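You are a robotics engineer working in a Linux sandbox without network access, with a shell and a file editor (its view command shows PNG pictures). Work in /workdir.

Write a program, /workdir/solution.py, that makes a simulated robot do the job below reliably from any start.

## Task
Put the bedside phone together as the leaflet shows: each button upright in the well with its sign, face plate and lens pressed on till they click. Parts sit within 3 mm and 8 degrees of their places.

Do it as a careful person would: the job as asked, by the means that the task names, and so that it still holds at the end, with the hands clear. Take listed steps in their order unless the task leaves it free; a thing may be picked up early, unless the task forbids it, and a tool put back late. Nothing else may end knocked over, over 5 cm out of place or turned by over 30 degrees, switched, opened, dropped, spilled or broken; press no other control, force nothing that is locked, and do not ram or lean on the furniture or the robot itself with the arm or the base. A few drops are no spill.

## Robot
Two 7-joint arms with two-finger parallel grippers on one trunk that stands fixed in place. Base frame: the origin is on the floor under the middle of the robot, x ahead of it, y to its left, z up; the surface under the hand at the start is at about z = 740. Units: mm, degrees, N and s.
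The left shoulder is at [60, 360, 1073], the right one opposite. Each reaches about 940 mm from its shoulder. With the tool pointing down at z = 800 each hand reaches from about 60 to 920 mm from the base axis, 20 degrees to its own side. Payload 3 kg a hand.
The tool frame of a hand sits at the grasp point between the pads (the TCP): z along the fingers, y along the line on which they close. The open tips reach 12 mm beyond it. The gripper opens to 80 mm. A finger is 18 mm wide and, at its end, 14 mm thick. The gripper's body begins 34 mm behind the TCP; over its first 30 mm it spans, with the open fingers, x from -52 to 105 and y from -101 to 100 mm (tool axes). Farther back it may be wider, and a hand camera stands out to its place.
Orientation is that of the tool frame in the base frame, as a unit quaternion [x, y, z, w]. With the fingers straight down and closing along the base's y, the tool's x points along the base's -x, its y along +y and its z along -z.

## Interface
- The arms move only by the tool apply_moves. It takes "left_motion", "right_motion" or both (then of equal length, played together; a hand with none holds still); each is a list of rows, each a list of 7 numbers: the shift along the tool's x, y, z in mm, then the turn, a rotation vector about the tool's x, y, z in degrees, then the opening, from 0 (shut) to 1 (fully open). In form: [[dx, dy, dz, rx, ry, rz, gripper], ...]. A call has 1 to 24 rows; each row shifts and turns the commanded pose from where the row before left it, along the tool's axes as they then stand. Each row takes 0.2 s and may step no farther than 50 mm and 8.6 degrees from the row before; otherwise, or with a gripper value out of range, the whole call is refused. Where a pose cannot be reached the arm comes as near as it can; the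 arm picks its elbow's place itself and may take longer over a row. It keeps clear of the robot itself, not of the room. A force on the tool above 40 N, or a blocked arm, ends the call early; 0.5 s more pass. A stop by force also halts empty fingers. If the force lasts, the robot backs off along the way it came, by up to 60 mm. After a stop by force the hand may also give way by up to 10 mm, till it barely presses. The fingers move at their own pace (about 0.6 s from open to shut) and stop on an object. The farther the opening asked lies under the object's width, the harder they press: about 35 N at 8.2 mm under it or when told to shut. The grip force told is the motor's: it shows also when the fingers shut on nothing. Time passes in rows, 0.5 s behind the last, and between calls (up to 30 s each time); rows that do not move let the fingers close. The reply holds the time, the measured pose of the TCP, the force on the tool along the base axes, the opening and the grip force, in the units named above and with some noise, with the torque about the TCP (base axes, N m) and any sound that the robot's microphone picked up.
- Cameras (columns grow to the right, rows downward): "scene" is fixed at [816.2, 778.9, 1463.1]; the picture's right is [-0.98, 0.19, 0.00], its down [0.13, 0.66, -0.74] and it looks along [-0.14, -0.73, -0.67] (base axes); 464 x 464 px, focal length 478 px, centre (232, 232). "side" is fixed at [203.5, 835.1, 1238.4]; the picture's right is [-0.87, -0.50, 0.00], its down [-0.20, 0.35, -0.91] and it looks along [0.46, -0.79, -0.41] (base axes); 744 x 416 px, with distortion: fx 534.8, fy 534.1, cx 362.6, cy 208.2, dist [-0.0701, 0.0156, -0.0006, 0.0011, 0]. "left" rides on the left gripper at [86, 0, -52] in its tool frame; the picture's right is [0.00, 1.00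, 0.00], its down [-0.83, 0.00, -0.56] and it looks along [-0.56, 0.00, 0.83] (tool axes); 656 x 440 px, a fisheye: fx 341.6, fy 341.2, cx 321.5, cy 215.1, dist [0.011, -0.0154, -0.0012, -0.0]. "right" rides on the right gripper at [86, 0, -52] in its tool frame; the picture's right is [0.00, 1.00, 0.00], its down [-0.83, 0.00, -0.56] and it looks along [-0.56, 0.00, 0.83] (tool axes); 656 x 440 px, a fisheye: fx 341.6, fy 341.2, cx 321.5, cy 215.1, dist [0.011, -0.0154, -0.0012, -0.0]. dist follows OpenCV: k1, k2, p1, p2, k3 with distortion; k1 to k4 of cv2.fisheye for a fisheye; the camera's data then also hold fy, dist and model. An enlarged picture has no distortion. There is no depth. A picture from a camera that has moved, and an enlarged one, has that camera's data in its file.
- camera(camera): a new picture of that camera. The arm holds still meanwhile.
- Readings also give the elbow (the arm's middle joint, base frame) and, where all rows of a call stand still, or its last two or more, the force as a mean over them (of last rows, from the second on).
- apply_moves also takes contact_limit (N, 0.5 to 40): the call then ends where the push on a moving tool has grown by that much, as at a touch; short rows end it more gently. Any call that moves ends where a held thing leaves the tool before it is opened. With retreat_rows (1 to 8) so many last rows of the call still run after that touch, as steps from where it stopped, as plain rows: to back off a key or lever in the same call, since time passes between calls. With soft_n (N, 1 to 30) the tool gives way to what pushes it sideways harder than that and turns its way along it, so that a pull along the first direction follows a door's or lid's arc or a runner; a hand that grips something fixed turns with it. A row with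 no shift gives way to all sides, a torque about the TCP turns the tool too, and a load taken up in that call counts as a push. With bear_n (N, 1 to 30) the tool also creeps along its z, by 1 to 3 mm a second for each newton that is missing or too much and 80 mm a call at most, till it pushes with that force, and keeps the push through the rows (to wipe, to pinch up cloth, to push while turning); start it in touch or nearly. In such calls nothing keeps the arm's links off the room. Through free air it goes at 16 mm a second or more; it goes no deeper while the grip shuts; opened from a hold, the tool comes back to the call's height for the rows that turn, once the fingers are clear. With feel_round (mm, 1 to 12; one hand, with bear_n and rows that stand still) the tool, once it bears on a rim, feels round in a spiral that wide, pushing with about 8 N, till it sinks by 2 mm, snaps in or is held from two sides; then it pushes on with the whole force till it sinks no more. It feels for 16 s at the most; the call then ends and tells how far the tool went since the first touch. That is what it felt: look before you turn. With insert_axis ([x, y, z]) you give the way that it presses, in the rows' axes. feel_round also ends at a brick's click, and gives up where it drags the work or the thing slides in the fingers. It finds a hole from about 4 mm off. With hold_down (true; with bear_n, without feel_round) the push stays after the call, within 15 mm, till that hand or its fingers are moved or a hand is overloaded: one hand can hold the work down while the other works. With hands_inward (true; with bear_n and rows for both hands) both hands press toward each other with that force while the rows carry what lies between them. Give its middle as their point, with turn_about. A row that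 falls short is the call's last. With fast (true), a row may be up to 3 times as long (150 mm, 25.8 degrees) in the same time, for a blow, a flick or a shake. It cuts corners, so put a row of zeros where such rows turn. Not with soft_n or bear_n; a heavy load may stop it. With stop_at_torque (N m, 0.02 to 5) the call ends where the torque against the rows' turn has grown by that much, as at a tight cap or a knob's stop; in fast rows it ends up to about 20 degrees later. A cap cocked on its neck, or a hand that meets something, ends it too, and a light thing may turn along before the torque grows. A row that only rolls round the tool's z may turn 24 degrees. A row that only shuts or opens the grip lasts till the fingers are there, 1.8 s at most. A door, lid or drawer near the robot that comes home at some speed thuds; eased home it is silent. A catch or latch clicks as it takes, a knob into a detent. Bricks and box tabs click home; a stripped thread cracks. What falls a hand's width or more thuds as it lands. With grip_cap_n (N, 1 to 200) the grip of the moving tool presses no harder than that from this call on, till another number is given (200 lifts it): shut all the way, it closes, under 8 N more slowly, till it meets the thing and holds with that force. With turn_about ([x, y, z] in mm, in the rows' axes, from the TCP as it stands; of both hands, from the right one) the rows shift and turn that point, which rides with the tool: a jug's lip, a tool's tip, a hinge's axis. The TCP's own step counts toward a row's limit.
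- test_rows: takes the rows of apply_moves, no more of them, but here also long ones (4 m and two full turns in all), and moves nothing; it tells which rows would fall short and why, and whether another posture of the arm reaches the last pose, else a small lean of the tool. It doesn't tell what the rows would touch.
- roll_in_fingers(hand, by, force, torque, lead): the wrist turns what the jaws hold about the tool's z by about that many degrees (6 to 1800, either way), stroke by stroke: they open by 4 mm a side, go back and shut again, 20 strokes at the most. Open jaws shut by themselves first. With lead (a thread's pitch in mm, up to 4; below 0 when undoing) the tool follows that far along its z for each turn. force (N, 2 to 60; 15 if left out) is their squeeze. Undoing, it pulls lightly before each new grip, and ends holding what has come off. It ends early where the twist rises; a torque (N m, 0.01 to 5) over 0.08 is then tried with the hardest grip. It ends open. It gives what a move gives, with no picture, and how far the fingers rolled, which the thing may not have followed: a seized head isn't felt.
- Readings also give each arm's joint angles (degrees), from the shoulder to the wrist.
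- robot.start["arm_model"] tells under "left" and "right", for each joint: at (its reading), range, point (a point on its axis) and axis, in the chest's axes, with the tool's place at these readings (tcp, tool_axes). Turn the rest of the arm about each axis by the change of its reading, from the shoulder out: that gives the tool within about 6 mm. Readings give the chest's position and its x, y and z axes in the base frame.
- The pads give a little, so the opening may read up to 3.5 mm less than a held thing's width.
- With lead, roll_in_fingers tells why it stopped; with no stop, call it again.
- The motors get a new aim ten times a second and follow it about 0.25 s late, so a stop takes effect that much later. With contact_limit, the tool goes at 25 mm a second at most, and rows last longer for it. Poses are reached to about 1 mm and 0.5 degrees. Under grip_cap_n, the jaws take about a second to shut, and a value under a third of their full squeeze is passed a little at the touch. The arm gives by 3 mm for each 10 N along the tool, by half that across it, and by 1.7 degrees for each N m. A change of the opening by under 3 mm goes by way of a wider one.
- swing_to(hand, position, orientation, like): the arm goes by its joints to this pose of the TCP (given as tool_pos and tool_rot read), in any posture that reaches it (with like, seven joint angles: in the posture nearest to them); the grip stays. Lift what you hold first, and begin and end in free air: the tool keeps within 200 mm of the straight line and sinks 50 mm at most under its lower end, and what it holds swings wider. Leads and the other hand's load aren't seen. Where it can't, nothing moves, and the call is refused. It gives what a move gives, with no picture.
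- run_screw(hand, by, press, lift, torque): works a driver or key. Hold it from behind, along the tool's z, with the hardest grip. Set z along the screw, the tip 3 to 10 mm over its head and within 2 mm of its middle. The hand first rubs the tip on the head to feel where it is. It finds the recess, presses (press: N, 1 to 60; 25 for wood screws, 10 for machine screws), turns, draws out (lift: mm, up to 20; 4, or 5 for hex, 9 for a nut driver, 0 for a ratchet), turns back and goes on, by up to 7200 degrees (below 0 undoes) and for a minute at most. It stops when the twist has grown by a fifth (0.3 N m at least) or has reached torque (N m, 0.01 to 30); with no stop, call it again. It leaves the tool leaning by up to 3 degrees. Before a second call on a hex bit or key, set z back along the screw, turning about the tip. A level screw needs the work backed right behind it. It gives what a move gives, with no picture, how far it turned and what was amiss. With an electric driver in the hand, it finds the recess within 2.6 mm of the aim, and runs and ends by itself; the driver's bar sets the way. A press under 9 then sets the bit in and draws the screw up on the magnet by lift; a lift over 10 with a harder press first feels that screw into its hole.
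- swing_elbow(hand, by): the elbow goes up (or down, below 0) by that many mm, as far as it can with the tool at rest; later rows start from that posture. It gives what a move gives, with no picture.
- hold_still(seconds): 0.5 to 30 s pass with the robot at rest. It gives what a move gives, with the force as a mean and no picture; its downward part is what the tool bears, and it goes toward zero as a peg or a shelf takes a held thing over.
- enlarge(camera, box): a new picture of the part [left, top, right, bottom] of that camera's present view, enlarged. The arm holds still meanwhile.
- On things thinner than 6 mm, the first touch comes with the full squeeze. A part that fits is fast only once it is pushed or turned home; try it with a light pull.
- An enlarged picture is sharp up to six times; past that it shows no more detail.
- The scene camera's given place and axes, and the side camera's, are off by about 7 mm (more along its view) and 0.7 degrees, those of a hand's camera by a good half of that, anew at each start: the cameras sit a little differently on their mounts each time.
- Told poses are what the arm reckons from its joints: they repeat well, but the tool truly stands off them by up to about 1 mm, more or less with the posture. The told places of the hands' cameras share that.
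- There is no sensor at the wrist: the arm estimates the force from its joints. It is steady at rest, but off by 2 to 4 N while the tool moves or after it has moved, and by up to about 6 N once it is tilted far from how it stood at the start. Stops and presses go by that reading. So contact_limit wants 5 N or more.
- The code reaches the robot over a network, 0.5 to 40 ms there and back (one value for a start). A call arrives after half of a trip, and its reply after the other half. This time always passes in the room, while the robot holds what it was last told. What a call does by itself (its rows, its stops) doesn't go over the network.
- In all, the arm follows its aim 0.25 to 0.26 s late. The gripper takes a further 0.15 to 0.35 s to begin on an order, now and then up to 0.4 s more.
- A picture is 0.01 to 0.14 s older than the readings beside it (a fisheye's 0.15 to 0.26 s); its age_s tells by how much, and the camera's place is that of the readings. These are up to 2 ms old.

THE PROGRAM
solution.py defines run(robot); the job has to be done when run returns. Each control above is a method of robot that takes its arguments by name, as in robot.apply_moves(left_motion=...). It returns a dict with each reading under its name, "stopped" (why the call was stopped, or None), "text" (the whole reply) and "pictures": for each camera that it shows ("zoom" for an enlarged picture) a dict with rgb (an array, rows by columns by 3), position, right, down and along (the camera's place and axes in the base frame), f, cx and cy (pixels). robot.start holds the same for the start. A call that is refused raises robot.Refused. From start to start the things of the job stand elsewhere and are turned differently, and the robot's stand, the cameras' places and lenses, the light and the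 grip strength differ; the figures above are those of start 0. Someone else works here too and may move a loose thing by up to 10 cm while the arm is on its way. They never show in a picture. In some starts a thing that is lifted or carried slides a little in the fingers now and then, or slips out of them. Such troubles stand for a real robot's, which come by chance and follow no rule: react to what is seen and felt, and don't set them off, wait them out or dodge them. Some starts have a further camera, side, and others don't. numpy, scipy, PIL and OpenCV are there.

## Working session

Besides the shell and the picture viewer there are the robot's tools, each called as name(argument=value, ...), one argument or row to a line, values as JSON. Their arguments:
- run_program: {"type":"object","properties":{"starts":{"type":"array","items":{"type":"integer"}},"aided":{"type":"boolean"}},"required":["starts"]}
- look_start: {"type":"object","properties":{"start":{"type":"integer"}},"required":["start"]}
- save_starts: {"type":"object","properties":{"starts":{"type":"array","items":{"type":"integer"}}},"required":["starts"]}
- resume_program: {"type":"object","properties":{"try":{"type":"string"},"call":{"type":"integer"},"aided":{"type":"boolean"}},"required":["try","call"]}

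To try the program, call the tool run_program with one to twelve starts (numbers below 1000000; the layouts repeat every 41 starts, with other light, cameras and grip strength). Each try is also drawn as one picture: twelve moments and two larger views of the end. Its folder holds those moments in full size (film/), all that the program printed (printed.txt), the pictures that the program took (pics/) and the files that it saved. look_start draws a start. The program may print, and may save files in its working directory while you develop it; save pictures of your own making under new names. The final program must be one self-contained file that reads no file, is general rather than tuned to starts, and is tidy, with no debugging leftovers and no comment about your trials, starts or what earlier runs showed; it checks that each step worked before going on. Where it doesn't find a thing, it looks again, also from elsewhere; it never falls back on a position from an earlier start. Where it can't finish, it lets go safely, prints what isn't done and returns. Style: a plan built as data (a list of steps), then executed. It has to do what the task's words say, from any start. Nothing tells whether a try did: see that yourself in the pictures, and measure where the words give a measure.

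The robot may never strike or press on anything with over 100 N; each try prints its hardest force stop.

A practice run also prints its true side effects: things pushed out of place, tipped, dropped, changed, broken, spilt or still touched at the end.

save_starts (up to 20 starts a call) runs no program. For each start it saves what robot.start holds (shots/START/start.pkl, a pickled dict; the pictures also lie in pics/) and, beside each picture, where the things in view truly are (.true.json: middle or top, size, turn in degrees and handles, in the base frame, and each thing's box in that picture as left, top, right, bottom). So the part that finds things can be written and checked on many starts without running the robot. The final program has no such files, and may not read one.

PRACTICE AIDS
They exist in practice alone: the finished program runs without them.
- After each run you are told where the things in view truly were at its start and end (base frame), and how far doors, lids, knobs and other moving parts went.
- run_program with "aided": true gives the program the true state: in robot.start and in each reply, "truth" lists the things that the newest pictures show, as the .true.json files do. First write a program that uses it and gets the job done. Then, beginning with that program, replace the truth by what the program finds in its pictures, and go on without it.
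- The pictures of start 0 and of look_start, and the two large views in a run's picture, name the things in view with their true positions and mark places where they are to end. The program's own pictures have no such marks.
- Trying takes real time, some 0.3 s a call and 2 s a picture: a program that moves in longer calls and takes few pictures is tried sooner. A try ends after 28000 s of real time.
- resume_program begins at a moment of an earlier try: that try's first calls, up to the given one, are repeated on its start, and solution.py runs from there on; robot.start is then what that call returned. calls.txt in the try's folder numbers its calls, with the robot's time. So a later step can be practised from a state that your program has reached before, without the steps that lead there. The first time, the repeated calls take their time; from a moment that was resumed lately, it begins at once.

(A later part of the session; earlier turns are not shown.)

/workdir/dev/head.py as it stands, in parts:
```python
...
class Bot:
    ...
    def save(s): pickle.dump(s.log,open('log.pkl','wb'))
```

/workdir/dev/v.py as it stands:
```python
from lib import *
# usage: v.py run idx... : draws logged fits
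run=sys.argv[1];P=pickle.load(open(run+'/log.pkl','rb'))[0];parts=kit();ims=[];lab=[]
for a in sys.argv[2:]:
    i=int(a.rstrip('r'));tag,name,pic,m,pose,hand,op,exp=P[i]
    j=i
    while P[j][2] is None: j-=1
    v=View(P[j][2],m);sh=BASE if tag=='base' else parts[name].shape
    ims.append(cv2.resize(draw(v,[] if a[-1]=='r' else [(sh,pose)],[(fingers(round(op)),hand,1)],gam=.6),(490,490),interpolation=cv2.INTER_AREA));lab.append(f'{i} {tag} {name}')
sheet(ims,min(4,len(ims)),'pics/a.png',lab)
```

run_program(
  starts=[0,3,5,6,11,12],
)

```text
start 0: the program ran to its end; ended at 570 s after 321 calls; force stops 0; side effects: none; picture: runs/015_start0/film.png
truly, at the start (base frame, mm): one button middle [533.0, -102.0, 751.0], turned -67.0 degrees; two button middle [688.0, -279.0, 751.0], turned 92.0 degrees; three button middle [542.0, -260.0, 751.0], turned 153.0 degrees; four button middle [654.0, -120.0, 751.0], turned -21.0 degrees; five button middle [592.0, -255.0, 751.0], turned -161.0 degrees; six button middle [504.0, 183.0, 751.0], turned 59.0 degrees; seven button middle [586.0, 85.0, 751.0], turned -174.0 degrees; eight button middle [740.0, -202.0, 751.0], turned 138.0 degrees; nine button middle [698.0, -98.0, 751.0], turned -163.0 degrees; star button middle [786.0, -157.0, 751.0], turned -157.0 degrees; zero button middle [538.0, 34.0, 751.0], turned -31.0 degrees; hash button middle [762.0, -312.0, 751.0], turned 141.0 degrees; red service button middle [592.0, -131.0, 751.0], turned -26.0 degrees; green service button middle [557.0, -23.0, 751.0], turned -146.0 degrees; blue service button middle [639.0, -60.0, 751.0], turned 0.0 degrees; hook plunger middle [537.0, 124.0, 752.0], turned 47.0 degrees
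truly, at the end (base frame, mm): one button middle [724.0, 61.0, 771.0], turned -89.0 degrees; two button middle [724.0, 33.0, 771.0], turned -90.0 degrees; three button middle [724.0, 6.0, 771.0], turned -89.0 degrees; four button middle [700.0, 61.0, 771.0], turned -90.0 degrees; five button middle [700.0, 33.0, 771.0], turned -89.0 degrees; six button middle [700.0, 5.0, 771.0], turned -89.0 degrees; seven button middle [675.0, 61.0, 771.0], turned -89.0 degrees; eight button middle [675.0, 33.0, 771.0], turned -89.0 degrees; nine button middle [676.0, 5.0, 771.0], turned -89.0 degrees; star button middle [652.0, 61.0, 771.0], turned -89.0 degrees; zero button middle [652.0, 33.0, 771.0], turned -89.0 degrees; hash button middle [763.0, -312.0, 751.0], turned 142.0 degrees; red service button middle [783.0, 61.0, 771.0], turned 91.0 degrees; green service button middle [783.0, 34.0, 771.0], turned 91.0 degrees; blue service button middle [784.0, 5.0, 771.0], turned 91.0 degrees; hook plunger middle [537.0, 124.0, 752.0], turned 47.0 degrees
put button # in its well: the base isn't where it was
put button # in its well: the base isn't where it was
put button # in its well: the base isn't where it was
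put button # in its well: the base isn't where it was
not done: put button # in its well
not done: lay the face plate on
not done: press the face plate till it clicks
not done: set the lens on
not done: press the lens till it clicks
not done: put the sounder in
not done: put the plunger in
not done: lay the handset in its cradle

start 3: the program ran to its end; ended at 258 s after 158 calls; force stops 0; side effects: none; picture: runs/015_start3/film.png
truly, at the start (base frame, mm): one button middle [575.0, -206.0, 751.0], turned 124.0 degrees; two button middle [740.0, -47.0, 751.0], turned -169.0 degrees; three button middle [723.0, -127.0, 751.0], turned 104.0 degrees; four button middle [876.0, -130.0, 751.0], turned -33.0 degrees; five button middle [501.0, 156.0, 751.0], turned -163.0 degrees; six button middle [563.0, 118.0, 751.0], turned -79.0 degrees; seven button middle [638.0, -67.0, 751.0], turned 162.0 degrees; eight button middle [673.0, -266.0, 751.0], turned 80.0 degrees; nine button middle [517.0, 226.0, 751.0], turned 72.0 degrees; star button middle [755.0, -225.0, 751.0], turned 40.0 degrees; zero button middle [543.0, -309.0, 751.0], turned 13.0 degrees; hash button middle [503.0, -66.0, 751.0], turned -164.0 degrees; red service button middle [560.0, -120.0, 751.0], turned -16.0 degrees; green service button middle [579.0, 47.0, 751.0], turned -41.0 degrees; blue service button middle [678.0, -190.0, 751.0], turned 123.0 degrees; hook plunger middle [559.0, 157.0, 752.0], turned -29.0 degrees
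truly, at the end (base frame, mm): one button middle [723.0, 112.0, 771.0], turned -90.0 degrees; two button middle [723.0, 84.0, 771.0], turned -90.0 degrees; three button middle [723.0, 56.0, 771.0], turned -90.0 degrees; four button middle [876.0, -130.0, 751.0], turned -33.0 degrees; five button middle [501.0, 156.0, 751.0], turned -163.0 degrees; six button middle [563.0, 118.0, 751.0], turned -79.0 degrees; seven button middle [638.0, -67.0, 751.0], turned 162.0 degrees; eight button middle [673.0, -266.0, 751.0], turned 80.0 degrees; nine button middle [517.0, 226.0, 751.0], turned 72.0 degrees; star button middle [755.0, -225.0, 751.0], turned 40.0 degrees; zero button middle [543.0, -309.0, 751.0], turned 13.0 degrees; hash button middle [503.0, -66.0, 751.0], turned -164.0 degrees; red service button middle [783.0, 112.0, 771.0], turned -90.0 degrees; green service button middle [783.0, 85.0, 771.0], turned 90.0 degrees; blue service button middle [783.0, 56.0, 771.0], turned 90.0 degrees; hook plunger middle [559.0, 157.0, 752.0], turned -29.0 degrees
put button 4 in its well: no hand can take it there
put button 4 in its well: no hand can take it there
put button 4 in its well: no hand can take it there
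put button 4 in its well: no hand can take it there
not done: put button 4 in its well
not done: put button 5 in its well
not done: put button 6 in its well
not done: put button 7 in its well
not done: put button 8 in its well
not done: put button 9 in its well
not done: put button * in its well
not done: put button 0 in its well
not done: put button # in its well
not done: lay the face plate on
not done: press the face plate till it clicks
not done: set the lens on
not done: press the lens till it clicks
not done: put the sounder in
not done: put the plunger in
not done: lay the handset in its cradle

start 5: the program ran to its end; ended at 540 s after 299 calls; force stops 0; side effects: none; picture: runs/015_start5/film.png
truly, at the start (base frame, mm): one button middle [667.0, -326.0, 751.0], turned 7.0 degrees; two button middle [920.0, -243.0, 751.0], turned -72.0 degrees; three button middle [543.0, -145.0, 751.0], turned -102.0 degrees; four button middle [616.0, -113.0, 751.0], turned 34.0 degrees; five button middle [577.0, 130.0, 751.0], turned 29.0 degrees; six button middle [644.0, -260.0, 751.0], turned 32.0 degrees; seven button middle [704.0, -453.0, 751.0], turned -160.0 degrees; eight button middle [779.0, -251.0, 751.0], turned 70.0 degrees; nine button middle [790.0, -162.0, 751.0], turned -65.0 degrees; star button middle [670.0, -123.0, 751.0], turned -141.0 degrees; zero button middle [608.0, -336.0, 751.0], turned -33.0 degrees; hash button middle [609.0, -209.0, 751.0], turned 49.0 degrees; red service button middle [552.0, -61.0, 751.0], turned -77.0 degrees; green service button middle [848.0, -152.0, 751.0], turned 156.0 degrees; blue service button middle [828.0, -273.0, 751.0], turned -106.0 degrees; hook plunger middle [573.0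, 266.0, 752.0], turned -25.0 degrees
truly, at the end (base frame, mm): one button middle [773.0, 13.0, 771.0], turned -90.0 degrees; two button middle [773.0, -16.0, 771.0], turned -90.0 degrees; three button middle [773.0, -44.0, 771.0], turned -90.0 degrees; four button middle [749.0, 12.0, 771.0], turned -90.0 degrees; five button middle [749.0, -15.0, 771.0], turned -90.0 degrees; six button middle [749.0, -44.0, 771.0], turned -89.0 degrees; seven button middle [725.0, 13.0, 771.0], turned -90.0 degrees; eight button middle [725.0, -16.0, 771.0], turned -90.0 degrees; nine button middle [725.0, -43.0, 771.0], turned -90.0 degrees; star button middle [701.0, 12.0, 771.0], turned -90.0 degrees; zero button middle [701.0, -16.0, 771.0], turned -90.0 degrees; hash button middle [701.0, -44.0, 771.0], turned -90.0 degrees; red service button middle [833.0, 12.0, 771.0], turned 90.0 degrees; green service button middle [833.0, -15.0, 771.0], turned 90.0 degrees; blue service button middle [833.0, -43.0, 771.0], turned -90.0 degrees; hook plunger middle [573.0, 266.0, 752.0], turned -25.0 degrees
lay the face plate on: it has slipped in the fingers
lay the face plate on: the right hand didn't get where it was sent
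lay the face plate on: the right hand didn't get where it was sent
lay the face plate on: the right hand didn't get where it was sent
not done: lay the face plate on
not done: press the face plate till it clicks
not done: set the lens on
not done: press the lens till it clicks
not done: put the sounder in
not done: put the plunger in
not done: lay the handset in its cradle

start 6: the program ran to its end; ended at 670 s after 440 calls; force stops 1, the hardest at 40 N; side effects: none; picture: runs/015_start6/film.png
truly, at the start (base frame, mm): one button middle [575.0, -260.0, 751.0], turned 94.0 degrees; two button middle [507.0, -232.0, 751.0], turned 122.0 degrees; three button middle [413.0, 34.0, 751.0], turned 65.0 degrees; four button middle [621.0, -77.0, 751.0], turned -9.0 degrees; five button middle [443.0, 173.0, 751.0], turned 39.0 degrees; six button middle [463.0, -184.0, 751.0], turned 1.0 degrees; seven button middle [461.0, 128.0, 751.0], turned -5.0 degrees; eight button middle [384.0, -209.0, 751.0], turned 35.0 degrees; nine button middle [714.0, -103.0, 751.0], turned 101.0 degrees; star button middle [448.0, -270.0, 751.0], turned 168.0 degrees; zero button middle [469.0, 81.0, 751.0], turned -30.0 degrees; hash button middle [728.0, -40.0, 751.0], turned 68.0 degrees; red service button middle [593.0, -176.0, 751.0], turned -146.0 degrees; green service button middle [547.0, -317.0, 751.0], turned 4.0 degrees; blue service button middle [681.0, -47.0, 751.0], turned -91.0 degrees; hook plunger middle [488.0, 267.0, 752.0], turned 16.0 degrees
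truly, at the end (base frame, mm): one button middle [623.0, 112.0, 771.0], turned -90.0 degrees; two button middle [623.0, 84.0, 771.0], turned -90.0 degrees; three button middle [623.0, 56.0, 771.0], turned -90.0 degrees; four button middle [599.0, 112.0, 771.0], turned -90.0 degrees; five button middle [599.0, 84.0, 771.0], turned -90.0 degrees; six button middle [599.0, 56.0, 771.0], turned -90.0 degrees; seven button middle [575.0, 112.0, 771.0], turned -90.0 degrees; eight button middle [575.0, 84.0, 771.0], turned -90.0 degrees; nine button middle [575.0, 56.0, 771.0], turned -90.0 degrees; star button middle [551.0, 112.0, 771.0], turned 90.0 degrees; zero button middle [551.0, 84.0, 771.0], turned -90.0 degrees; hash button middle [551.0, 56.0, 771.0], turned -89.0 degrees; red service button middle [683.0, 112.0, 771.0], turned 90.0 degrees; green service button middle [683.0, 84.0, 771.0], turned -91.0 degrees; blue service button middle [683.0, 56.0, 771.0], turned -90.0 degrees; hook plunger middle [488.0, 267.0, 752.0], turned 16.0 degrees
put button green in its well: it isn't where it was
set the lens on: it doesn't sit right
set the lens on: it wasn't found
not done: set the lens on
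not done: press the lens till it clicks
not done: put the sounder in
not done: put the plunger in
not done: lay the handset in its cradle

start 11: the program ran to its end; ended at 258 s after 158 calls; force stops 0; side effects: none; picture: runs/015_start11/film.png
truly, at the start (base frame, mm): one button middle [733.0, -212.0, 751.0], turned 83.0 degrees; two button middle [489.0, 62.0, 751.0], turned 27.0 degrees; three button middle [566.0, -54.0, 751.0], turned -98.0 degrees; four button middle [453.0, 168.0, 751.0], turned 124.0 degrees; five button middle [909.0, -151.0, 751.0], turned -129.0 degrees; six button middle [565.0, -157.0, 751.0], turned 119.0 degrees; seven button middle [547.0, -102.0, 751.0], turned 175.0 degrees; eight button middle [661.0, -56.0, 751.0], turned -94.0 degrees; nine button middle [567.0, -253.0, 751.0], turned -133.0 degrees; star button middle [537.0, 104.0, 751.0], turned 165.0 degrees; zero button middle [739.0, -12.0, 751.0], turned -68.0 degrees; hash button middle [720.0, -157.0, 751.0], turned -123.0 degrees; red service button middle [795.0, -122.0, 751.0], turned -143.0 degrees; green service button middle [612.0, -159.0, 751.0], turned -144.0 degrees; blue service button middle [461.0, -184.0, 751.0], turned 174.0 degrees; hook plunger middle [452.0, 11.0, 752.0], turned 137.0 degrees
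truly, at the end (base frame, mm): one button middle [673.0, 113.0, 771.0], turned -90.0 degrees; two button middle [673.0, 84.0, 771.0], turned -90.0 degrees; three button middle [673.0, 56.0, 771.0], turned -90.0 degrees; four button middle [649.0, 112.0, 771.0], turned -90.0 degrees; five button middle [909.0, -151.0, 751.0], turned -129.0 degrees; six button middle [565.0, -157.0, 751.0], turned 119.0 degrees; seven button middle [547.0, -102.0, 751.0], turned 175.0 degrees; eight button middle [661.0, -56.0, 751.0], turned -94.0 degrees; nine button middle [567.0, -253.0, 751.0], turned -133.0 degrees; star button middle [537.0, 104.0, 751.0], turned 165.0 degrees; zero button middle [739.0, -12.0, 751.0], turned -68.0 degrees; hash button middle [720.0, -157.0, 751.0], turned -123.0 degrees; red service button middle [733.0, 112.0, 771.0], turned -90.0 degrees; green service button middle [733.0, 84.0, 771.0], turned 91.0 degrees; blue service button middle [733.0, 56.0, 771.0], turned 90.0 degrees; hook plunger middle [452.0, 11.0, 752.0], turned 137.0 degrees
put button 5 in its well: no hand can take it there
put button 5 in its well: no hand can take it there
put button 5 in its well: no hand can take it there
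put button 5 in its well: no hand can take it there
not done: put button 5 in its well
not done: put button 6 in its well
not done: put button 7 in its well
not done: put button 8 in its well
not done: put button 9 in its well
not done: put button * in its well
not done: put button 0 in its well
not done: put button # in its well
not done: lay the face plate on
not done: press the face plate till it clicks
not done: set the lens on
not done: press the lens till it clicks
not done: put the sounder in
not done: put the plunger in
not done: lay the handset in its cradle

start 12: the program ran to its end; ended at 528 s after 306 calls; force stops 0; side effects: none; picture: runs/015_start12/film.png
truly, at the start (base frame, mm): one button middle [508.0, -4.0, 751.0], turned -90.0 degrees; two button middle [695.0, -193.0, 751.0], turned 18.0 degrees; three button middle [534.0, -202.0, 751.0], turned -166.0 degrees; four button middle [453.0, -281.0, 751.0], turned 53.0 degrees; five button middle [730.0, -432.0, 751.0], turned -180.0 degrees; six button middle [612.0, -330.0, 751.0], turned 50.0 degrees; seven button middle [605.0, -279.0, 751.0], turned 104.0 degrees; eight button middle [751.0, -263.0, 751.0], turned -79.0 degrees; nine button middle [750.0, -339.0, 751.0], turned -34.0 degrees; star button middle [652.0, -225.0, 751.0], turned 19.0 degrees; zero button middle [485.0, 37.0, 751.0], turned 62.0 degrees; hash button middle [525.0, -160.0, 751.0], turned -114.0 degrees; red service button middle [543.0, -481.0, 751.0], turned 90.0 degrees; green service button middle [517.0, -61.0, 751.0], turned -124.0 degrees; blue service button middle [580.0, -424.0, 751.0], turned -11.0 degrees; hook plunger middle [590.0, -199.0, 752.0], turned -19.0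 degrees
truly, at the end (base frame, mm): one button middle [671.0, -46.0, 771.0], turned -88.0 degrees; two button middle [672.0, -74.0, 771.0], turned -88.0 degrees; three button middle [672.0, -102.0, 771.0], turned -88.0 degrees; four button middle [647.0, -46.0, 771.0], turned -88.0 degrees; five button middle [648.0, -74.0, 771.0], turned -88.0 degrees; six button middle [649.0, -102.0, 771.0], turned -88.0 degrees; seven button middle [623.0, -47.0, 771.0], turned -88.0 degrees; eight button middle [624.0, -75.0, 771.0], turned -88.0 degrees; nine button middle [625.0, -103.0, 771.0], turned -88.0 degrees; star button middle [599.0, -49.0, 771.0], turned -88.0 degrees; zero button middle [599.0, -77.0, 771.0], turned -88.0 degrees; hash button middle [601.0, -105.0, 771.0], turned -88.0 degrees; red service button middle [730.0, -43.0, 771.0], turned -88.0 degrees; green service button middle [731.0, -71.0, 771.0], turned 92.0 degrees; blue service button middle [732.0, -99.0, 771.0], turned -88.0 degrees; hook plunger middle [590.0, -199.0, 752.0], turned -19.0 degrees
put button # in its well: it isn't where it was
lay the face plate on: no hand can take it there
lay the face plate on: no hand can take it there
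lay the face plate on: no hand can take it there
lay the face plate on: no hand can take it there
not done: lay the face plate on
not done: press the face plate till it clicks
not done: set the lens on
not done: press the lens till it clicks
not done: put the sounder in
not done: put the plunger in
not done: lay the handset in its cradle
```

```bash
cd /workdir; dev/lg runs/015_start0/log.txt | cut -c1-330; echo; for s in 5 6; do echo == $s; dev/lg runs/015_start$s/log.txt | tail -n 4 | cut -c1-1500; done
```

```text
 leaflet .71 [152.1 -16.6 0 0 0 3.6]
red @58 l [-0 -10] w19 pick#0 .83[-2.5 -2.9 .5 0 0 .3] grip 18.30 19 [.5 .2 .3 -.1 -.2 .1] held#1 .70[0 0 .8 -.2 -.9 -.1] base#2 .84[.2 .8 .4 -.2 .3 -.1] gate .00 [-.5 -.5 -.4] [-2.4 -.1 .5] down False [.4 -.4 .4] [-.3 -.7 2.7] base#3 .84[.2 .2 .7 -.2 .3 0] seat#4 .67[.2 -.2 .5 -.1 .4 .3]
green @71 l [180 10] w19 pick#5 .82[-3.4 -.1 .5 0 0 0] grip 18.00 19 [-.1 -.4 -.2 .1 -.1 .1] held#6 .78[1.6 -1.0 .2 .2 -.3 .3] base#7 .63[-1.3 -.9 -.6 -.1 .1 -.1] gate 7.00 [0 -.1 .2] [-2.7 -.3 2.5] down False [.1 .2 7.3] [-.5 -1.8 3.7] base#8 .75[-.5 -.7 -.1 0 -.1 -.1] seat#9 .65[0 .2 1.0 -.4 -.3 -.1]
blue @83 l [-0 -10] w19 pick#10 .86[-3.6 -2.0 .5 0 0 .3] grip 18.00 19 [.6 -.2 -.2 -.1 0 -.2] held#11 .68[.8 -.1 .3 0 -.6 -.1] base#12 .74[.2 .3 .6 0 .2 0] gate 7.00 [-.1 -.6 -.2] [-2.5 .8 1.6] down False [-.1 .2 6.8] [-1.7 .1 3.9] base#13 .85[.1 .1 .4 0 .3 0] seat#14 .68[.1 .5 .1 -.1 .9 0]
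1 @95 l [0 0] w19 pick#15 .83[.9 -2.1 .5 0 0 0] grip 18.30 19 [-.2 .3 .9 .2 .2 -.2] held#16 .82[-.5 -.1 .9 .2 -.3 -.1] base#17 .89[.3 .3 .3 -.1 .3 0] gate .00 [0 -.9 -.4] [-1.8 -.4 2.8] down False [.3 -.3 .5] [-1.1 -.7 2.2] base#18 .94[.1 .3 .6 -.1 .3 0] seat#19 .78[.1 -.2 .7 .5 -.2 .4]
2 @107 r [0 0] w19 pick#20 .81[0 .6 0 0 0 -.2] grip 18.00 19 [.5 -.5 -.3 .2 0 0] held#21 .82[-.5 .4 1.7 .1 -.7 0] base#22 .86[0 -.2 .9 .1 .2 -.5] gate 8.50 [-.3 .5 -.6] [2.7 -.7 0] down False [-.1 .4 9.5] [.8 -.9 .5] held#23 .80[-.1 .4 -.2 0 0 0] base#24 .86[-.2 .2 .8 .1 .2 .1] gate 8.00 [-.1 .5 -.1] [2.2 -.4 .5] down False [-.1
3 @126 r [180 10] w19 pick#27 .76[.8 .5 0 0 0 -.2] grip 18.00 19 [-.4 .1 .2 -.2 0 .3] held#28 .82[1.2 .7 1.7 -.2 -.5 -.1] base#29 .85[0 .3 .4 0 -.1 -.1] gate 8.50 [.7 .2 -.4] [1.2 -1.1 .2] down False [-.2 .3 8.3] [1.0 -.7 -1.7] base#30 .93[.2 .1 .5 0 0 -.1] seat#31 .67[.1 .1 1.1 -.5 -.1 .1]
4 @138 r [0 0] w19 pick#32 .83[-.5 -1.2 0 0 0 .5] grip 18.00 19 [-.6 .2 .1 0 0 -.1] held#33 .80[-1.4 .3 2.2 .1 -1.2 -.1] base#34 .85[-.1 -.5 .2 -.1 .2 -.2] gate .00 [.2 -.6 .6] [-1.2 -.3 .3] <<147 {'stopped in row 9 (right hand)': "the force on the tool changed by as much as was asked; the commanded pose now lies on the row's li
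5 @154 r [0 0] w19 pick#39 .79[1.8 .3 0 0 0 -.4] grip 18.00 19 [-.3 -.3 -.3 -.1 .1 .3] held#40 .75[-.8 .3 1.9 -.1 -.7 0] base#41 .82[.1 -.3 .6 .1 .4 -.2] gate 8.50 [-.5 .1 -.1] [2.2 -1.0 -.8] down False [-.5 .3 8.8] [.6 .5 -1.1] base#42 .85[-.2 .1 .9 .1 .1 0] seat#43 .71[.1 .1 .4 .2 0 0]
6 @166 r [0 0] w19 pick#44 .83[-.6 .5 0 0 0 -.2] grip 18.00 19 [0 .4 -.5 -.1 .4 .1] held#45 .79[-.8 .3 1.5 -.1 -.8 0] base#46 .84[-.1 0 .6 .1 .2 0] gate 8.00 [.4 -.1 0] [.7 -.1 -.4] down False [-.5 .2 8.5] [.9 0 -1.9] base#47 .79[-.1 -.1 .9 .1 .1 .1] seat#48 .72[0 .2 -.2 .1 -.3 .6]
7 @179 r [180 0] w19 pick#49 .84[1.0 .5 0 0 0 .4] grip 18.00 19 [.3 -.2 -.4 -.2 -.2 0] held#50 .76[.4 .6 -.1 0 -1.3 -.1] base#51 .73[.4 .3 .6 -.1 -.3 -.1] gate .00 [-.4 .3 .4] [.6 .6 .5] down False [-.5 .3 .3] [1.8 .1 .2] base#52 .95[.2 -.1 -.1 -.1 -.1 -.1] seat#53 .71[-.1 .2 .9 -.5 .5 .3]
8 @191 r [180 0] w19 pick#54 .76[-.1 .8 0 0 0 .1] grip 18.00 19 [-.2 -.3 -.5 .1 .2 .1] held#55 .76[1.2 .8 .1 -.2 -1.1 -.1] base#56 .89[.3 .3 .3 0 -.2 -.1] gate 6.50 [-.2 .5 .1] [1.5 -1.0 -.3] down False [.1 0 6.6] [.6 .3 -1.2] base#57 .81[.5 .3 .8 -.1 -.3 0] seat#58 .74[-.2 -.4 .5 .2 .4 0]
9 @204 r [180 0] w19 pick#59 .86[.9 .7 0 0 0 .1] grip 18.00 19 [-.5 .8 .3 0 0 -.5] held#60 .80[.7 .8 .9 -.3 -.3 -.2] base#61 .81[-.2 -.6 .3 -.1 -.1 .4] gate 8.00 [.4 -.4 .7] [-.3 -1.8 -1.1] down False [.6 .2 9.2] [.2 -.1 .8] held#62 .80[.2 -.1 .2 -.2 .1 -.2] base#63 .91[.2 .4 .3 -.1 -.1 -.2] gate 8.00 [.6 -.2 -.3] [.5 .3 -.7] do
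* @220 r [0 0] w19 pick#66 .77[1.6 -.2 0 0 0 -.4] grip 18.00 19 [.5 0 -.1 0 -.2 .1] held#67 .77[-.7 .5 1.7 .3 -.3 -.2] base#68 .72[.2 .2 1.0 .1 -.1 0] gate .00 [-.3 -.6 0] [.4 -1.2 .4] down False [0 .1 .8] [.3 1.1 .4] base#69 .73[.4 -.1 .7 .1 -.2 0] seat#70 .75[-.1 .4 .7 -.2 -.1 -.1]
0 @233 r [0 0] w19 pick#71 .81[0 -1.2 0 0 0 .3] grip 18.00 19 [.1 -.2 -.7 .3 .2 -.2] held#72 .77[-1.9 .6 2.2 .5 -.5 -.2] base#73 .79[.5 -.3 .5 .1 -.2 0] gate 8.50 [-.1 -.2 0] [0 -1.6 -1.3] down False [-.7 1.0 10.6] [-3.5 -3.2 3.2] held#74 .75[.3 -.1 -.5 .2 .1 -.1] base#75 .76[.4 -.3 .3 .1 -.1 0] gate 8.00 [-.5 .6 -.6] [-.1 1.4 -
# @250 r [180 0] w19 pick#78 .78[0 1.4 0 0 0 .4] grip 18.00 19 [.1 .3 .1 0 .1 -.1] held#79 .82[.8 .8 1.1 .3 -.6 .2] base#80 .50[-1.1 .5 .2 0 0 0] gate 8.50 [.2 -.4 -.7] [.2 -1.8 -1.6] down False [.1 .3 10.4] [-.6 -1.5 1.6] held#81 .82[.3 0 .2 .1 -.2 .1] base#82 .42[-.3 .5 .7 -.1 0 .1] !! the base isn't where it was rebase .61
# @272 r [180 0] w19 pick#83 .80[.3 1.1 0 0 0 .3] grip 18.00 19 [-.1 0 -.3 -.1 .3 -.3] held#84 .82[1.9 .7 1.0 -.1 -.5 -.1] base#85 .43[-.1 .5 .7 -.1 .1 .2] !! the base isn't where it was rebase .62
# @290 r [180 0] w19 pick#86 .78[-.2 .8 0 0 0 .5] grip 18.00 19 [.3 0 -.2 0 -.1 -.1] held#87 .81[1.8 .7 1.5 -.1 -.5 0] base#88 .43[.1 .4 .8 -.1 .1 .1] !! the base isn't where it was rebase .60
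# @308 r [180 0] w19 pick#89 .78[.5 .5 0 0 0 .4] grip 18.00 19 [.3 .4 .1 .2 .2 -.3] held#90 .82[1.2 .8 .7 -.2 -.6 -.2] base#91 .42[0 .4 .8 0 .1 .1] !! the base isn't where it was
end @321

== 5
face plate @249 l [180 20] w16 STAGE[-135 -270] pick#77 .61[-2.6 .7 -1.1 0 0 0] grip 15.60 16 [-.5 -.1 .1 0 0 -.2] held#78 .34[-.4 -.9 -4.9 .5 1.7 .4] <<261 {'stopped in row 10 (left hand)': "the force on the tool changed by as much as was asked; the commanded pose now lies on the row's line, as far along as the tool got"}>> !! it has slipped in the fingers rebase .60
face plate @269 l [180 20] w16 STAGE[-135 -270] pick#79 .76[.1 -.1 0 0 0 0] grip 15.60 16 [-.4 .1 -.7 -.4 .2 -.1] held#80 .76[.1 -.3 .6 0 -.3 0] gate .00 [.4 -.3 0] [2.8 .5 -.2] down False [-.3 -.7 .5] [1.8 .5 2.4] seat#81 .73[-.5 .5 0 0 0 -.2]
face plate @282 r [90 -20] w16 pick#82 .70[.7 1.6 1.1 0 0 .1] grip 15.60 16 [-.5 -.3 -.2 0 .1 .1] <<291 {'right hand out of reach, approached as far as the arm can': 'row 15 (row 15: joint 1 at its end (1 is at the shoulder); short by 4.0 mm and 1.0 degrees)'}>> !! the right hand didn't get where it was sent <<296 {'right hand out of reach, approached as far as the arm can': 'row 23 (row 23: joint 1 at its end (1 is at the shoulder); short by 15.0 mm and 7.0 degrees)'}>> !! the right hand didn't get where it was sent <<298 {'right hand out of reach, approached as far as the arm can': 'row 1 (row 1: joint 1 at its end (1 is at the shoulder); short by 10 mm and 5.0 degrees)'}>> !! the right hand didn't get where it was sent
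end @299
== 6
# @271 r [180 0] w19 pick#77 .81[-.4 .9 0 0 0 0] grip 17.90 19 [.6 -.3 -.6 0 -.2 .1] held#78 .77[.9 0 .6 -.2 -.7 -.2] base#79 .78[0 .6 .8 0 0 .2] gate 7.00 [.1 .2 0] [.8 .8 .2] down False [-.2 -.3 6.5] [.3 .6 2.1] base#80 .96[-.2 .4 .9 0 0 -.3] seat#81 .74[0 -.2 .3 .4 .8 .5]
face plate @284 l [-90 20] w16 pick#82 .53[-1.5 -.8 .6 0 0 .2] grip 15.20 16 [-.2 -.3 0 0 0 -.2] held#83 .76[-.8 -.2 .1 .2 .3 -.4] base#84 .70[-.5 -.1 -.1 .2 0 -.3] gate 3.50 [.5 .1 -.3] [.1 -.6 .7] down False [-.4 -.1 3.4] [1.3 -1.6 -.2] <<296 {'stops so far': '1, the hardest at 40 N', 'stopped in row 2 (left hand)': 'the force on the tool passed its limit at 40 N (the readings are from after the stop); the commanded pose is now the measured one'}>> <<296 stopped in row 2 (left hand): the force on the tool passed its limit at 40 N (the readings are from after the stop); the commanded pose is now the measured one>> <<297 {'stops so far': '1, the hardest at 40 N'}>> base#85 .78[-.4 0 -.1 .2 .1 -.2] seat#86 .75[.5 -.1 1.4 -.1 .2 .6] <<299 {'stops so far': '1, the hardest at 40 N'}>> <<300 {'stops so far': '1, the hardest at 40 N'}>> <<301 {'stops so far': '1, the hardest at 40 N'}>> <<302 {'heard': 'snap', 'stops so far': '1, the hardest at 40 N', 'stopped in row 19 (right hand)': "the force on the tool changed by as much as was asked; the commanded pose now lies on the row's line, as far along as the tool got"}>> press [.3 .6 0] [-1.6 -.2 1.4] <<303 {'stops so far': '1, the hardest at 40 N'}>> <<304 {'stops so far': '1, the hardest at 40 N'}>>
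lens @304 r [180 10] w37.8 <<305 {'stops so far': '1, the hardest at 40 N'}>> pick#87 .88[-.7 -.1 0 0 0 -.1] <<307 {'stops so far': '1, the hardest at 40 N'}>> <<308 {'stops so far': '1, the hardest at 40 N'}>> <<309 {'stops so far': '1, the hardest at 40 N'}>> grip 37.10 37.80 [.9 -.1 .1 0 0 .2] <<310 {'stops so far': '1, the hardest at 40 N'}>> held#88 .89[-1.6 -.2 .9 .1 1.9 -.1] base#89 .46[-.4 .3 .8 .2 -.1 .2] <<312 {'stops so far': '1, the hardest at 40 N'}>> gate .00 [.1 -.3 -.8] [.1 .3 .5] <<313 {'heard': 'snap', 'stops so far': '1, the hardest at 40 N'}>> down False [.5 .1 0] [-1.1 -2.1 3.9] <<314 {'stops so far': '1, the hardest at 40 N'}>> <<315 {'stops so far': '1, the hardest at 40 N'}>> base#90 .80[-3.0 -2.4 -6.3 .1 .4 -.3] follow [-3.1 -2.0 0 0 0 -.3] seat#91 .60[-.1 0 3.9 0 -2.7 .5] !! it doesn't sit right <<317 {'stops so far': '1, the hardest at 40 N'}>> <<318 {'stops so far': '1, the hardest at 40 N'}>> rebase .48 follow [3.6 2.3 0 0 0 -.1] <<321 {'stops so far': '1, the hardest at 40 N'}>> <<323 {'stops so far': '1, the hardest at 40 N'}>> <<325 {'stops so far': '1, the hardest at 40 N'}>> <<327 {'stops so far': '1, the hardest at 40 N'}>> <<330 {'stops so far': '1, the hardest at 40 N'}>> <<336 {'stops so far': '1, the hardest at 40 N'}>> <<337 {'stops so far': '1, the hardest at 40 N'}>> <<339 {'stops so far': '1, the hardest at 40 N'}>> <<343 {'stops so far': '1, the hardest at 40 N'}>> <<344 {'stops so far': '1, the hardest at 40 N'}>> <<346 {'stops so 
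end @440
```

```bash
cd /workdir && dev/lg runs/015_start12/log.txt | sed -E 's/ grip [^]]*\]//; s/ pick#[0-9]+ ([.0-9]+)\[[^]]*\]/ p\1/' | cut -c1-420
```

```text
 leaflet .63 [164.2 -14.1 0 0 0 .7]
red @66 r [180 10] w19 p.78 held#1 .78[-.6 1.4 .8 .1 .3 0] base#2 .64[-.7 -.4 .1 .2 0 .1] gate .00 [.4 -.1 -.9] [-.2 2.1 -.8] down False [.6 .1 .6] [.5 -.8 2.7] base#3 .75[-.5 -.4 0 .1 .2 .1] seat#4 .61[-.4 -.2 .7 .2 -.2 -.3]
green @79 r [0 0] w19 p.90 held#6 .70[0 .2 .4 0 -.4 .1] base#7 .95[-.6 .8 .4 -.1 0 .1] gate 7.00 [.4 .1 0] [0 1.0 -.9] down False [0 -.1 7.5] [-.8 .3 -1.4] base#8 .87[-.3 .7 .6 -.1 .1 0] seat#9 .67[-.1 -.1 .7 .1 -.4 .7]
blue @92 r [90 -10] w15 p.82 held#11 .67[-1.1 -.6 .9 -.4 .4 0] base#12 .75[-1.1 .6 .2 0 -.3 -.5] follow [-.5 1.1 0 0 0 -.5] gate .00 [0 .5 -.1] [-.2 .6 .3] down False [-.1 -.2 .2] [-.9 1.4 1.2] base#13 .73[-.1 -.2 .3 .1 -.3 .5] follow [-.6 -.7 0 0 0 .5] seat#14 .64[.1 -.2 .7 .2 0 0]
1 @105 r [0 0] w19 p.83 held#16 .83[-.9 .5 1.5 0 -.5 -.1] base#17 .89[.5 .6 .8 -.2 -.1 0] gate .00 [0 .5 1.0] [1.2 .4 .7] down False [-.1 .4 .5] [1.0 -1.3 1.4] base#18 .93[.8 .4 .6 -.1 -.1 0] seat#19 .77[.1 .1 .7 -.2 -.3 -.2]
2 @117 r [0 0] w19 p.87 held#21 .80[-.6 .2 1.4 -.1 -.8 0] base#22 .86[.7 .2 .7 -.1 -.1 0] gate 8.50 [.1 .1 .5] [-.1 .9 -.3] down False [-.7 -.2 8.4] [1.1 2.4 0] base#23 .88[.7 .2 .6 -.1 -.1 0] seat#24 .72[0 -.2 .6 .2 -.4 .6]
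3 @129 r [90 10] w15 p.81 held#26 .80[-.9 -1.6 .9 .1 -.4 -.1] base#27 .78[-.4 .4 -.9 .5 -.1 .7] follow [-1.1 .6 0 0 0 .7] gate .00 [-.1 .4 .4] [.9 -.9 .7] down False [-.2 -.8 1.8] [.2 -3.8 2.0] base#28 .89[.5 -.5 -.6 .5 0 -.6] follow [1.2 -.4 0 0 0 -.6] seat#29 .73[0 -.2 1.5 -.4 -.4 .1]
4 @141 r [0 -10] w19 p.86 held#31 .69[-.5 -.3 .6 -.1 .2 .1] base#32 .88[.5 -.1 .6 -.1 0 -.1] gate .00 [.2 .7 .7] [-1.2 1.6 1.3] down False [-.3 .1 0] [1.3 1.4 0] base#33 .90[.6 -.2 .6 -.1 0 -.1] seat#34 .76[-.1 .1 .4 .2 -1.0 -.2]
5 @154 r [0 0] w19 p.83 held#36 .74[-2.0 .1 1.6 .2 -.9 -.1] base#37 .86[.6 .1 .6 -.1 -.1 -.1] gate 8.50 [.3 -.5 .1] [-1.5 .5 -.8] down False [0 .3 10] [-.1 .2 1.7] held#38 .77[0 .1 .1 .1 .1 -.1] base#39 .88[.6 .1 .7 -.1 -.1 0] gate 9.00 [.7 .2 -.1] [-.1 0 -1.4] down False [-.2 -.2 9.8] [-.7 .5 2.2] base#40 .85[.5 0 .6 -.1 -.1 -.1] seat#41 .70[.1 -.2 .5 .3 -.1 0]
6 @170 r [0 0] w19 p.87 held#43 .76[-.6 .4 2.0 -.2 -1.8 0] base#44 .85[.5 .3 .7 -.1 -.2 0] gate 8.50 [.2 .1 .8] [2.0 -.9 2.4] down False [0 .6 10.7] [-2.5 -.9 3.5] held#45 .81[.4 -.5 -.9 0 .7 .1] base#46 .93[.5 0 .3 -.1 0 0] gate 7.50 [.5 -.1 0] [-1.3 -1.5 -.7] down False [0 0 7.2] [.8 .6 -.7] base#47 .86[.5 .1 .7 0 -.2 0] seat#48 .67[0 -.3 .4 .2 -.2 -.3]
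7 @187 r [180 0] w19 p.77 held#50 .81[1.0 -1.2 .7 .5 -.5 .3] base#51 .83[.5 -1.2 .4 .2 -.1 -.2] gate .00 [.2 .3 -.1] [1.6 1.4 -.8] down False [-.2 .1 .5] [1.3 -.4 .1] base#52 .92[.3 -1.3 .1 .2 -.1 -.1] seat#53 .72[-.1 .1 .8 -.1 .6 -.4]
8 @200 r [0 0] w19 p.80 held#55 .82[-.6 .3 1.3 -.1 -.7 0] base#56 .90[.8 .1 .6 -.1 0 0] gate 8.00 [-.3 0 -.4] [.7 -1.2 -.2] down False [0 -.2 9.5] [-2.7 1.1 1.6] held#57 .83[-.1 -.5 .3 .1 .1 -.1] base#58 .88[.6 -.2 .7 -.1 0 0] gate 8.00 [.4 -.4 -.2] [.8 .5 -.3] down False [.3 -.1 9.8] [-1.9 -.2 4.1] <<215 {'the right tool went since the first touch': [-.3, -2.5, -3.9], 'stopped in row 3 (right hand)': 'it sank and be
9 @218 r [0 0] w19 p.85 held#62 .77[-.4 .1 1.4 .2 -.7 -.1] base#63 .82[.8 .6 .8 0 -.1 -.5] follow [1.4 .2 0 0 0 -.5] gate 8.00 [-.3 -.1 -.1] [.2 -.7 -.4] down False [-.3 .4 9.6] [-.7 -1.2 4.5] held#64 .74[0 0 .1 .1 .2 0] base#65 .81[-.9 -.5 .8 -.1 0 .5] follow [-1.5 -.1 0 0 0 .5] gate 8.00 [.2 -.4 -.8] [.2 .5 -3.3] down False [.1 -.1 9.5] [-2.2 -1.9 3.1] <<232 {'the right tool went since the first touch': [.1, -2.2, 
* @235 r [0 0] w19 p.86 held#69 .76[-.9 .2 1.3 .2 -.6 0] base#70 .77[.1 .1 .5 -.2 -.2 -.1] gate .00 [-.1 -.7 .5] [1.6 .5 -.4] <<244 {'stopped in row 8 (right hand)': "the force on the tool changed by as much as was asked; the commanded pose now lies on the row's line, as far along as the tool got"}>> down True [-.1 .4 9.6] [.1 -.2 -1.1] held#71 .80[.3 .4 -.1 0 -.2 0] base#72 .78[.2 .5 .9 .1 -.4 -.1] gate .00 [0 -.5 .
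0 @251 r [0 0] w19 p.85 held#76 .74[-.4 -.1 1.4 0 -.1 0] base#77 .84[.4 -.1 .2 -.1 -.4 -.1] gate 8.00 [.7 .1 .7] [1.0 -.1 .5] down False [-.3 .1 10.2] [-1.1 -2.4 2.0] held#78 .76[-.2 .3 .1 -.2 -.4 .1] base#79 .81[.4 0 0 -.1 -.3 -.1] gate 8.00 [-.1 .2 .1] [-.4 1.8 -.4] down False [-.4 .2 10.4] [-2.7 -1.6 6.5] <<266 {'the right tool went since the first touch': [-2.8, -5.2, -4.0], 'stopped in row 3 (right hand)': 'it s
# @269 r [0 10] w19 p.19 !! it isn't where it was rebase .57 follow [-.7 -3.7 0 0 0 .1]
# @279 r [0 10] w19 p.90 held#84 .77[-1.7 -.2 2.1 .1 -.7 .1] base#85 .87[.2 .5 .1 -.1 -.5 0] gate 9.00 [.1 -.5 -.4] [.5 -2.0 -1.9] down False [.9 .7 11.9] [-1.0 -1.7 5.8] held#86 .84[.3 .3 -.5 -.2 .2 .1] base#87 .84[.7 .3 -.8 0 -.5 -.1] gate 8.00 [-.5 .5 -.8] [1.8 1.2 2.0] down False [-.8 .3 11.3] [-3.4 .1 9.6] <<293 {'the right tool went since the first touch': [-2.3, -4.1, -3.4], 'stopped in row 3 (right hand)': 'i
end @306
```

```bash
cd /workdir && python dev/v.py runs/015_start0 82 80 73 72 && cp pics/a.png pics/a1.png && python dev/v.py runs/015_start6 84 89 90 91 && cp pics/a.png pics/a2.png && python dev/v.py runs/015_start5 77 78 78r 80 && python - <<'E'
from PIL import Image
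ims=[Image.open(f'/workdir/pics/{n}.png') for n in('a1','a2','a')]
o=Image.new('RGB',(ims[0].width,sum(i.height for i in ims)));y=0
for i in ims:o.paste(i,(0,y));y+=i.height
o.save('/workdir/pics/a.png')
E
grep -o "<<215[^>]*>>" runs/015_start12/log.txt; grep -o "<<266[^>]*>> feel[^!]\{0,300\}" runs/015_start12/log.txt | cut -c1-700; sed -n 240,246p runs/015_start12/calls.txt
```

```text
<<215 {'the right tool went since the first touch': [-0.3, -2.5, -3.9], 'stopped in row 3 (right hand)': 'it sank and bears again, or is held from two sides; the commanded pose is now the measured one'}>>
<<215 stopped in row 3 (right hand): it sank and bears again, or is held from two sides; the commanded pose is now the measured one>>
<<266 stopped in row 3 (right hand): it sank and bears again, or is held from two sides; the commanded pose is now the measured one>> feel stopped in row 3 (right hand): it sank and bears again, or is held from two sides; the commanded pose is now the measured one [-3.0 -4.8 6.3] [-0.8 1.0 -0.3] base#80 0.71[-0.6 -0.7 -0.6 -0.2 -0.5 0.6] follow [-0.8 0.0 0.0 0.0 0.0 0.6] seat#81 0.38[0.0 0.0 0.4 0.4 -0.6 0.2]
240 409.5 s apply_moves
241 414.5 s apply_moves
242 414.5 s enlarge
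243 416.5 s apply_moves
244 418.7 s apply_moves
245 420.6 s apply_moves
246 420.7 s enlarge
```

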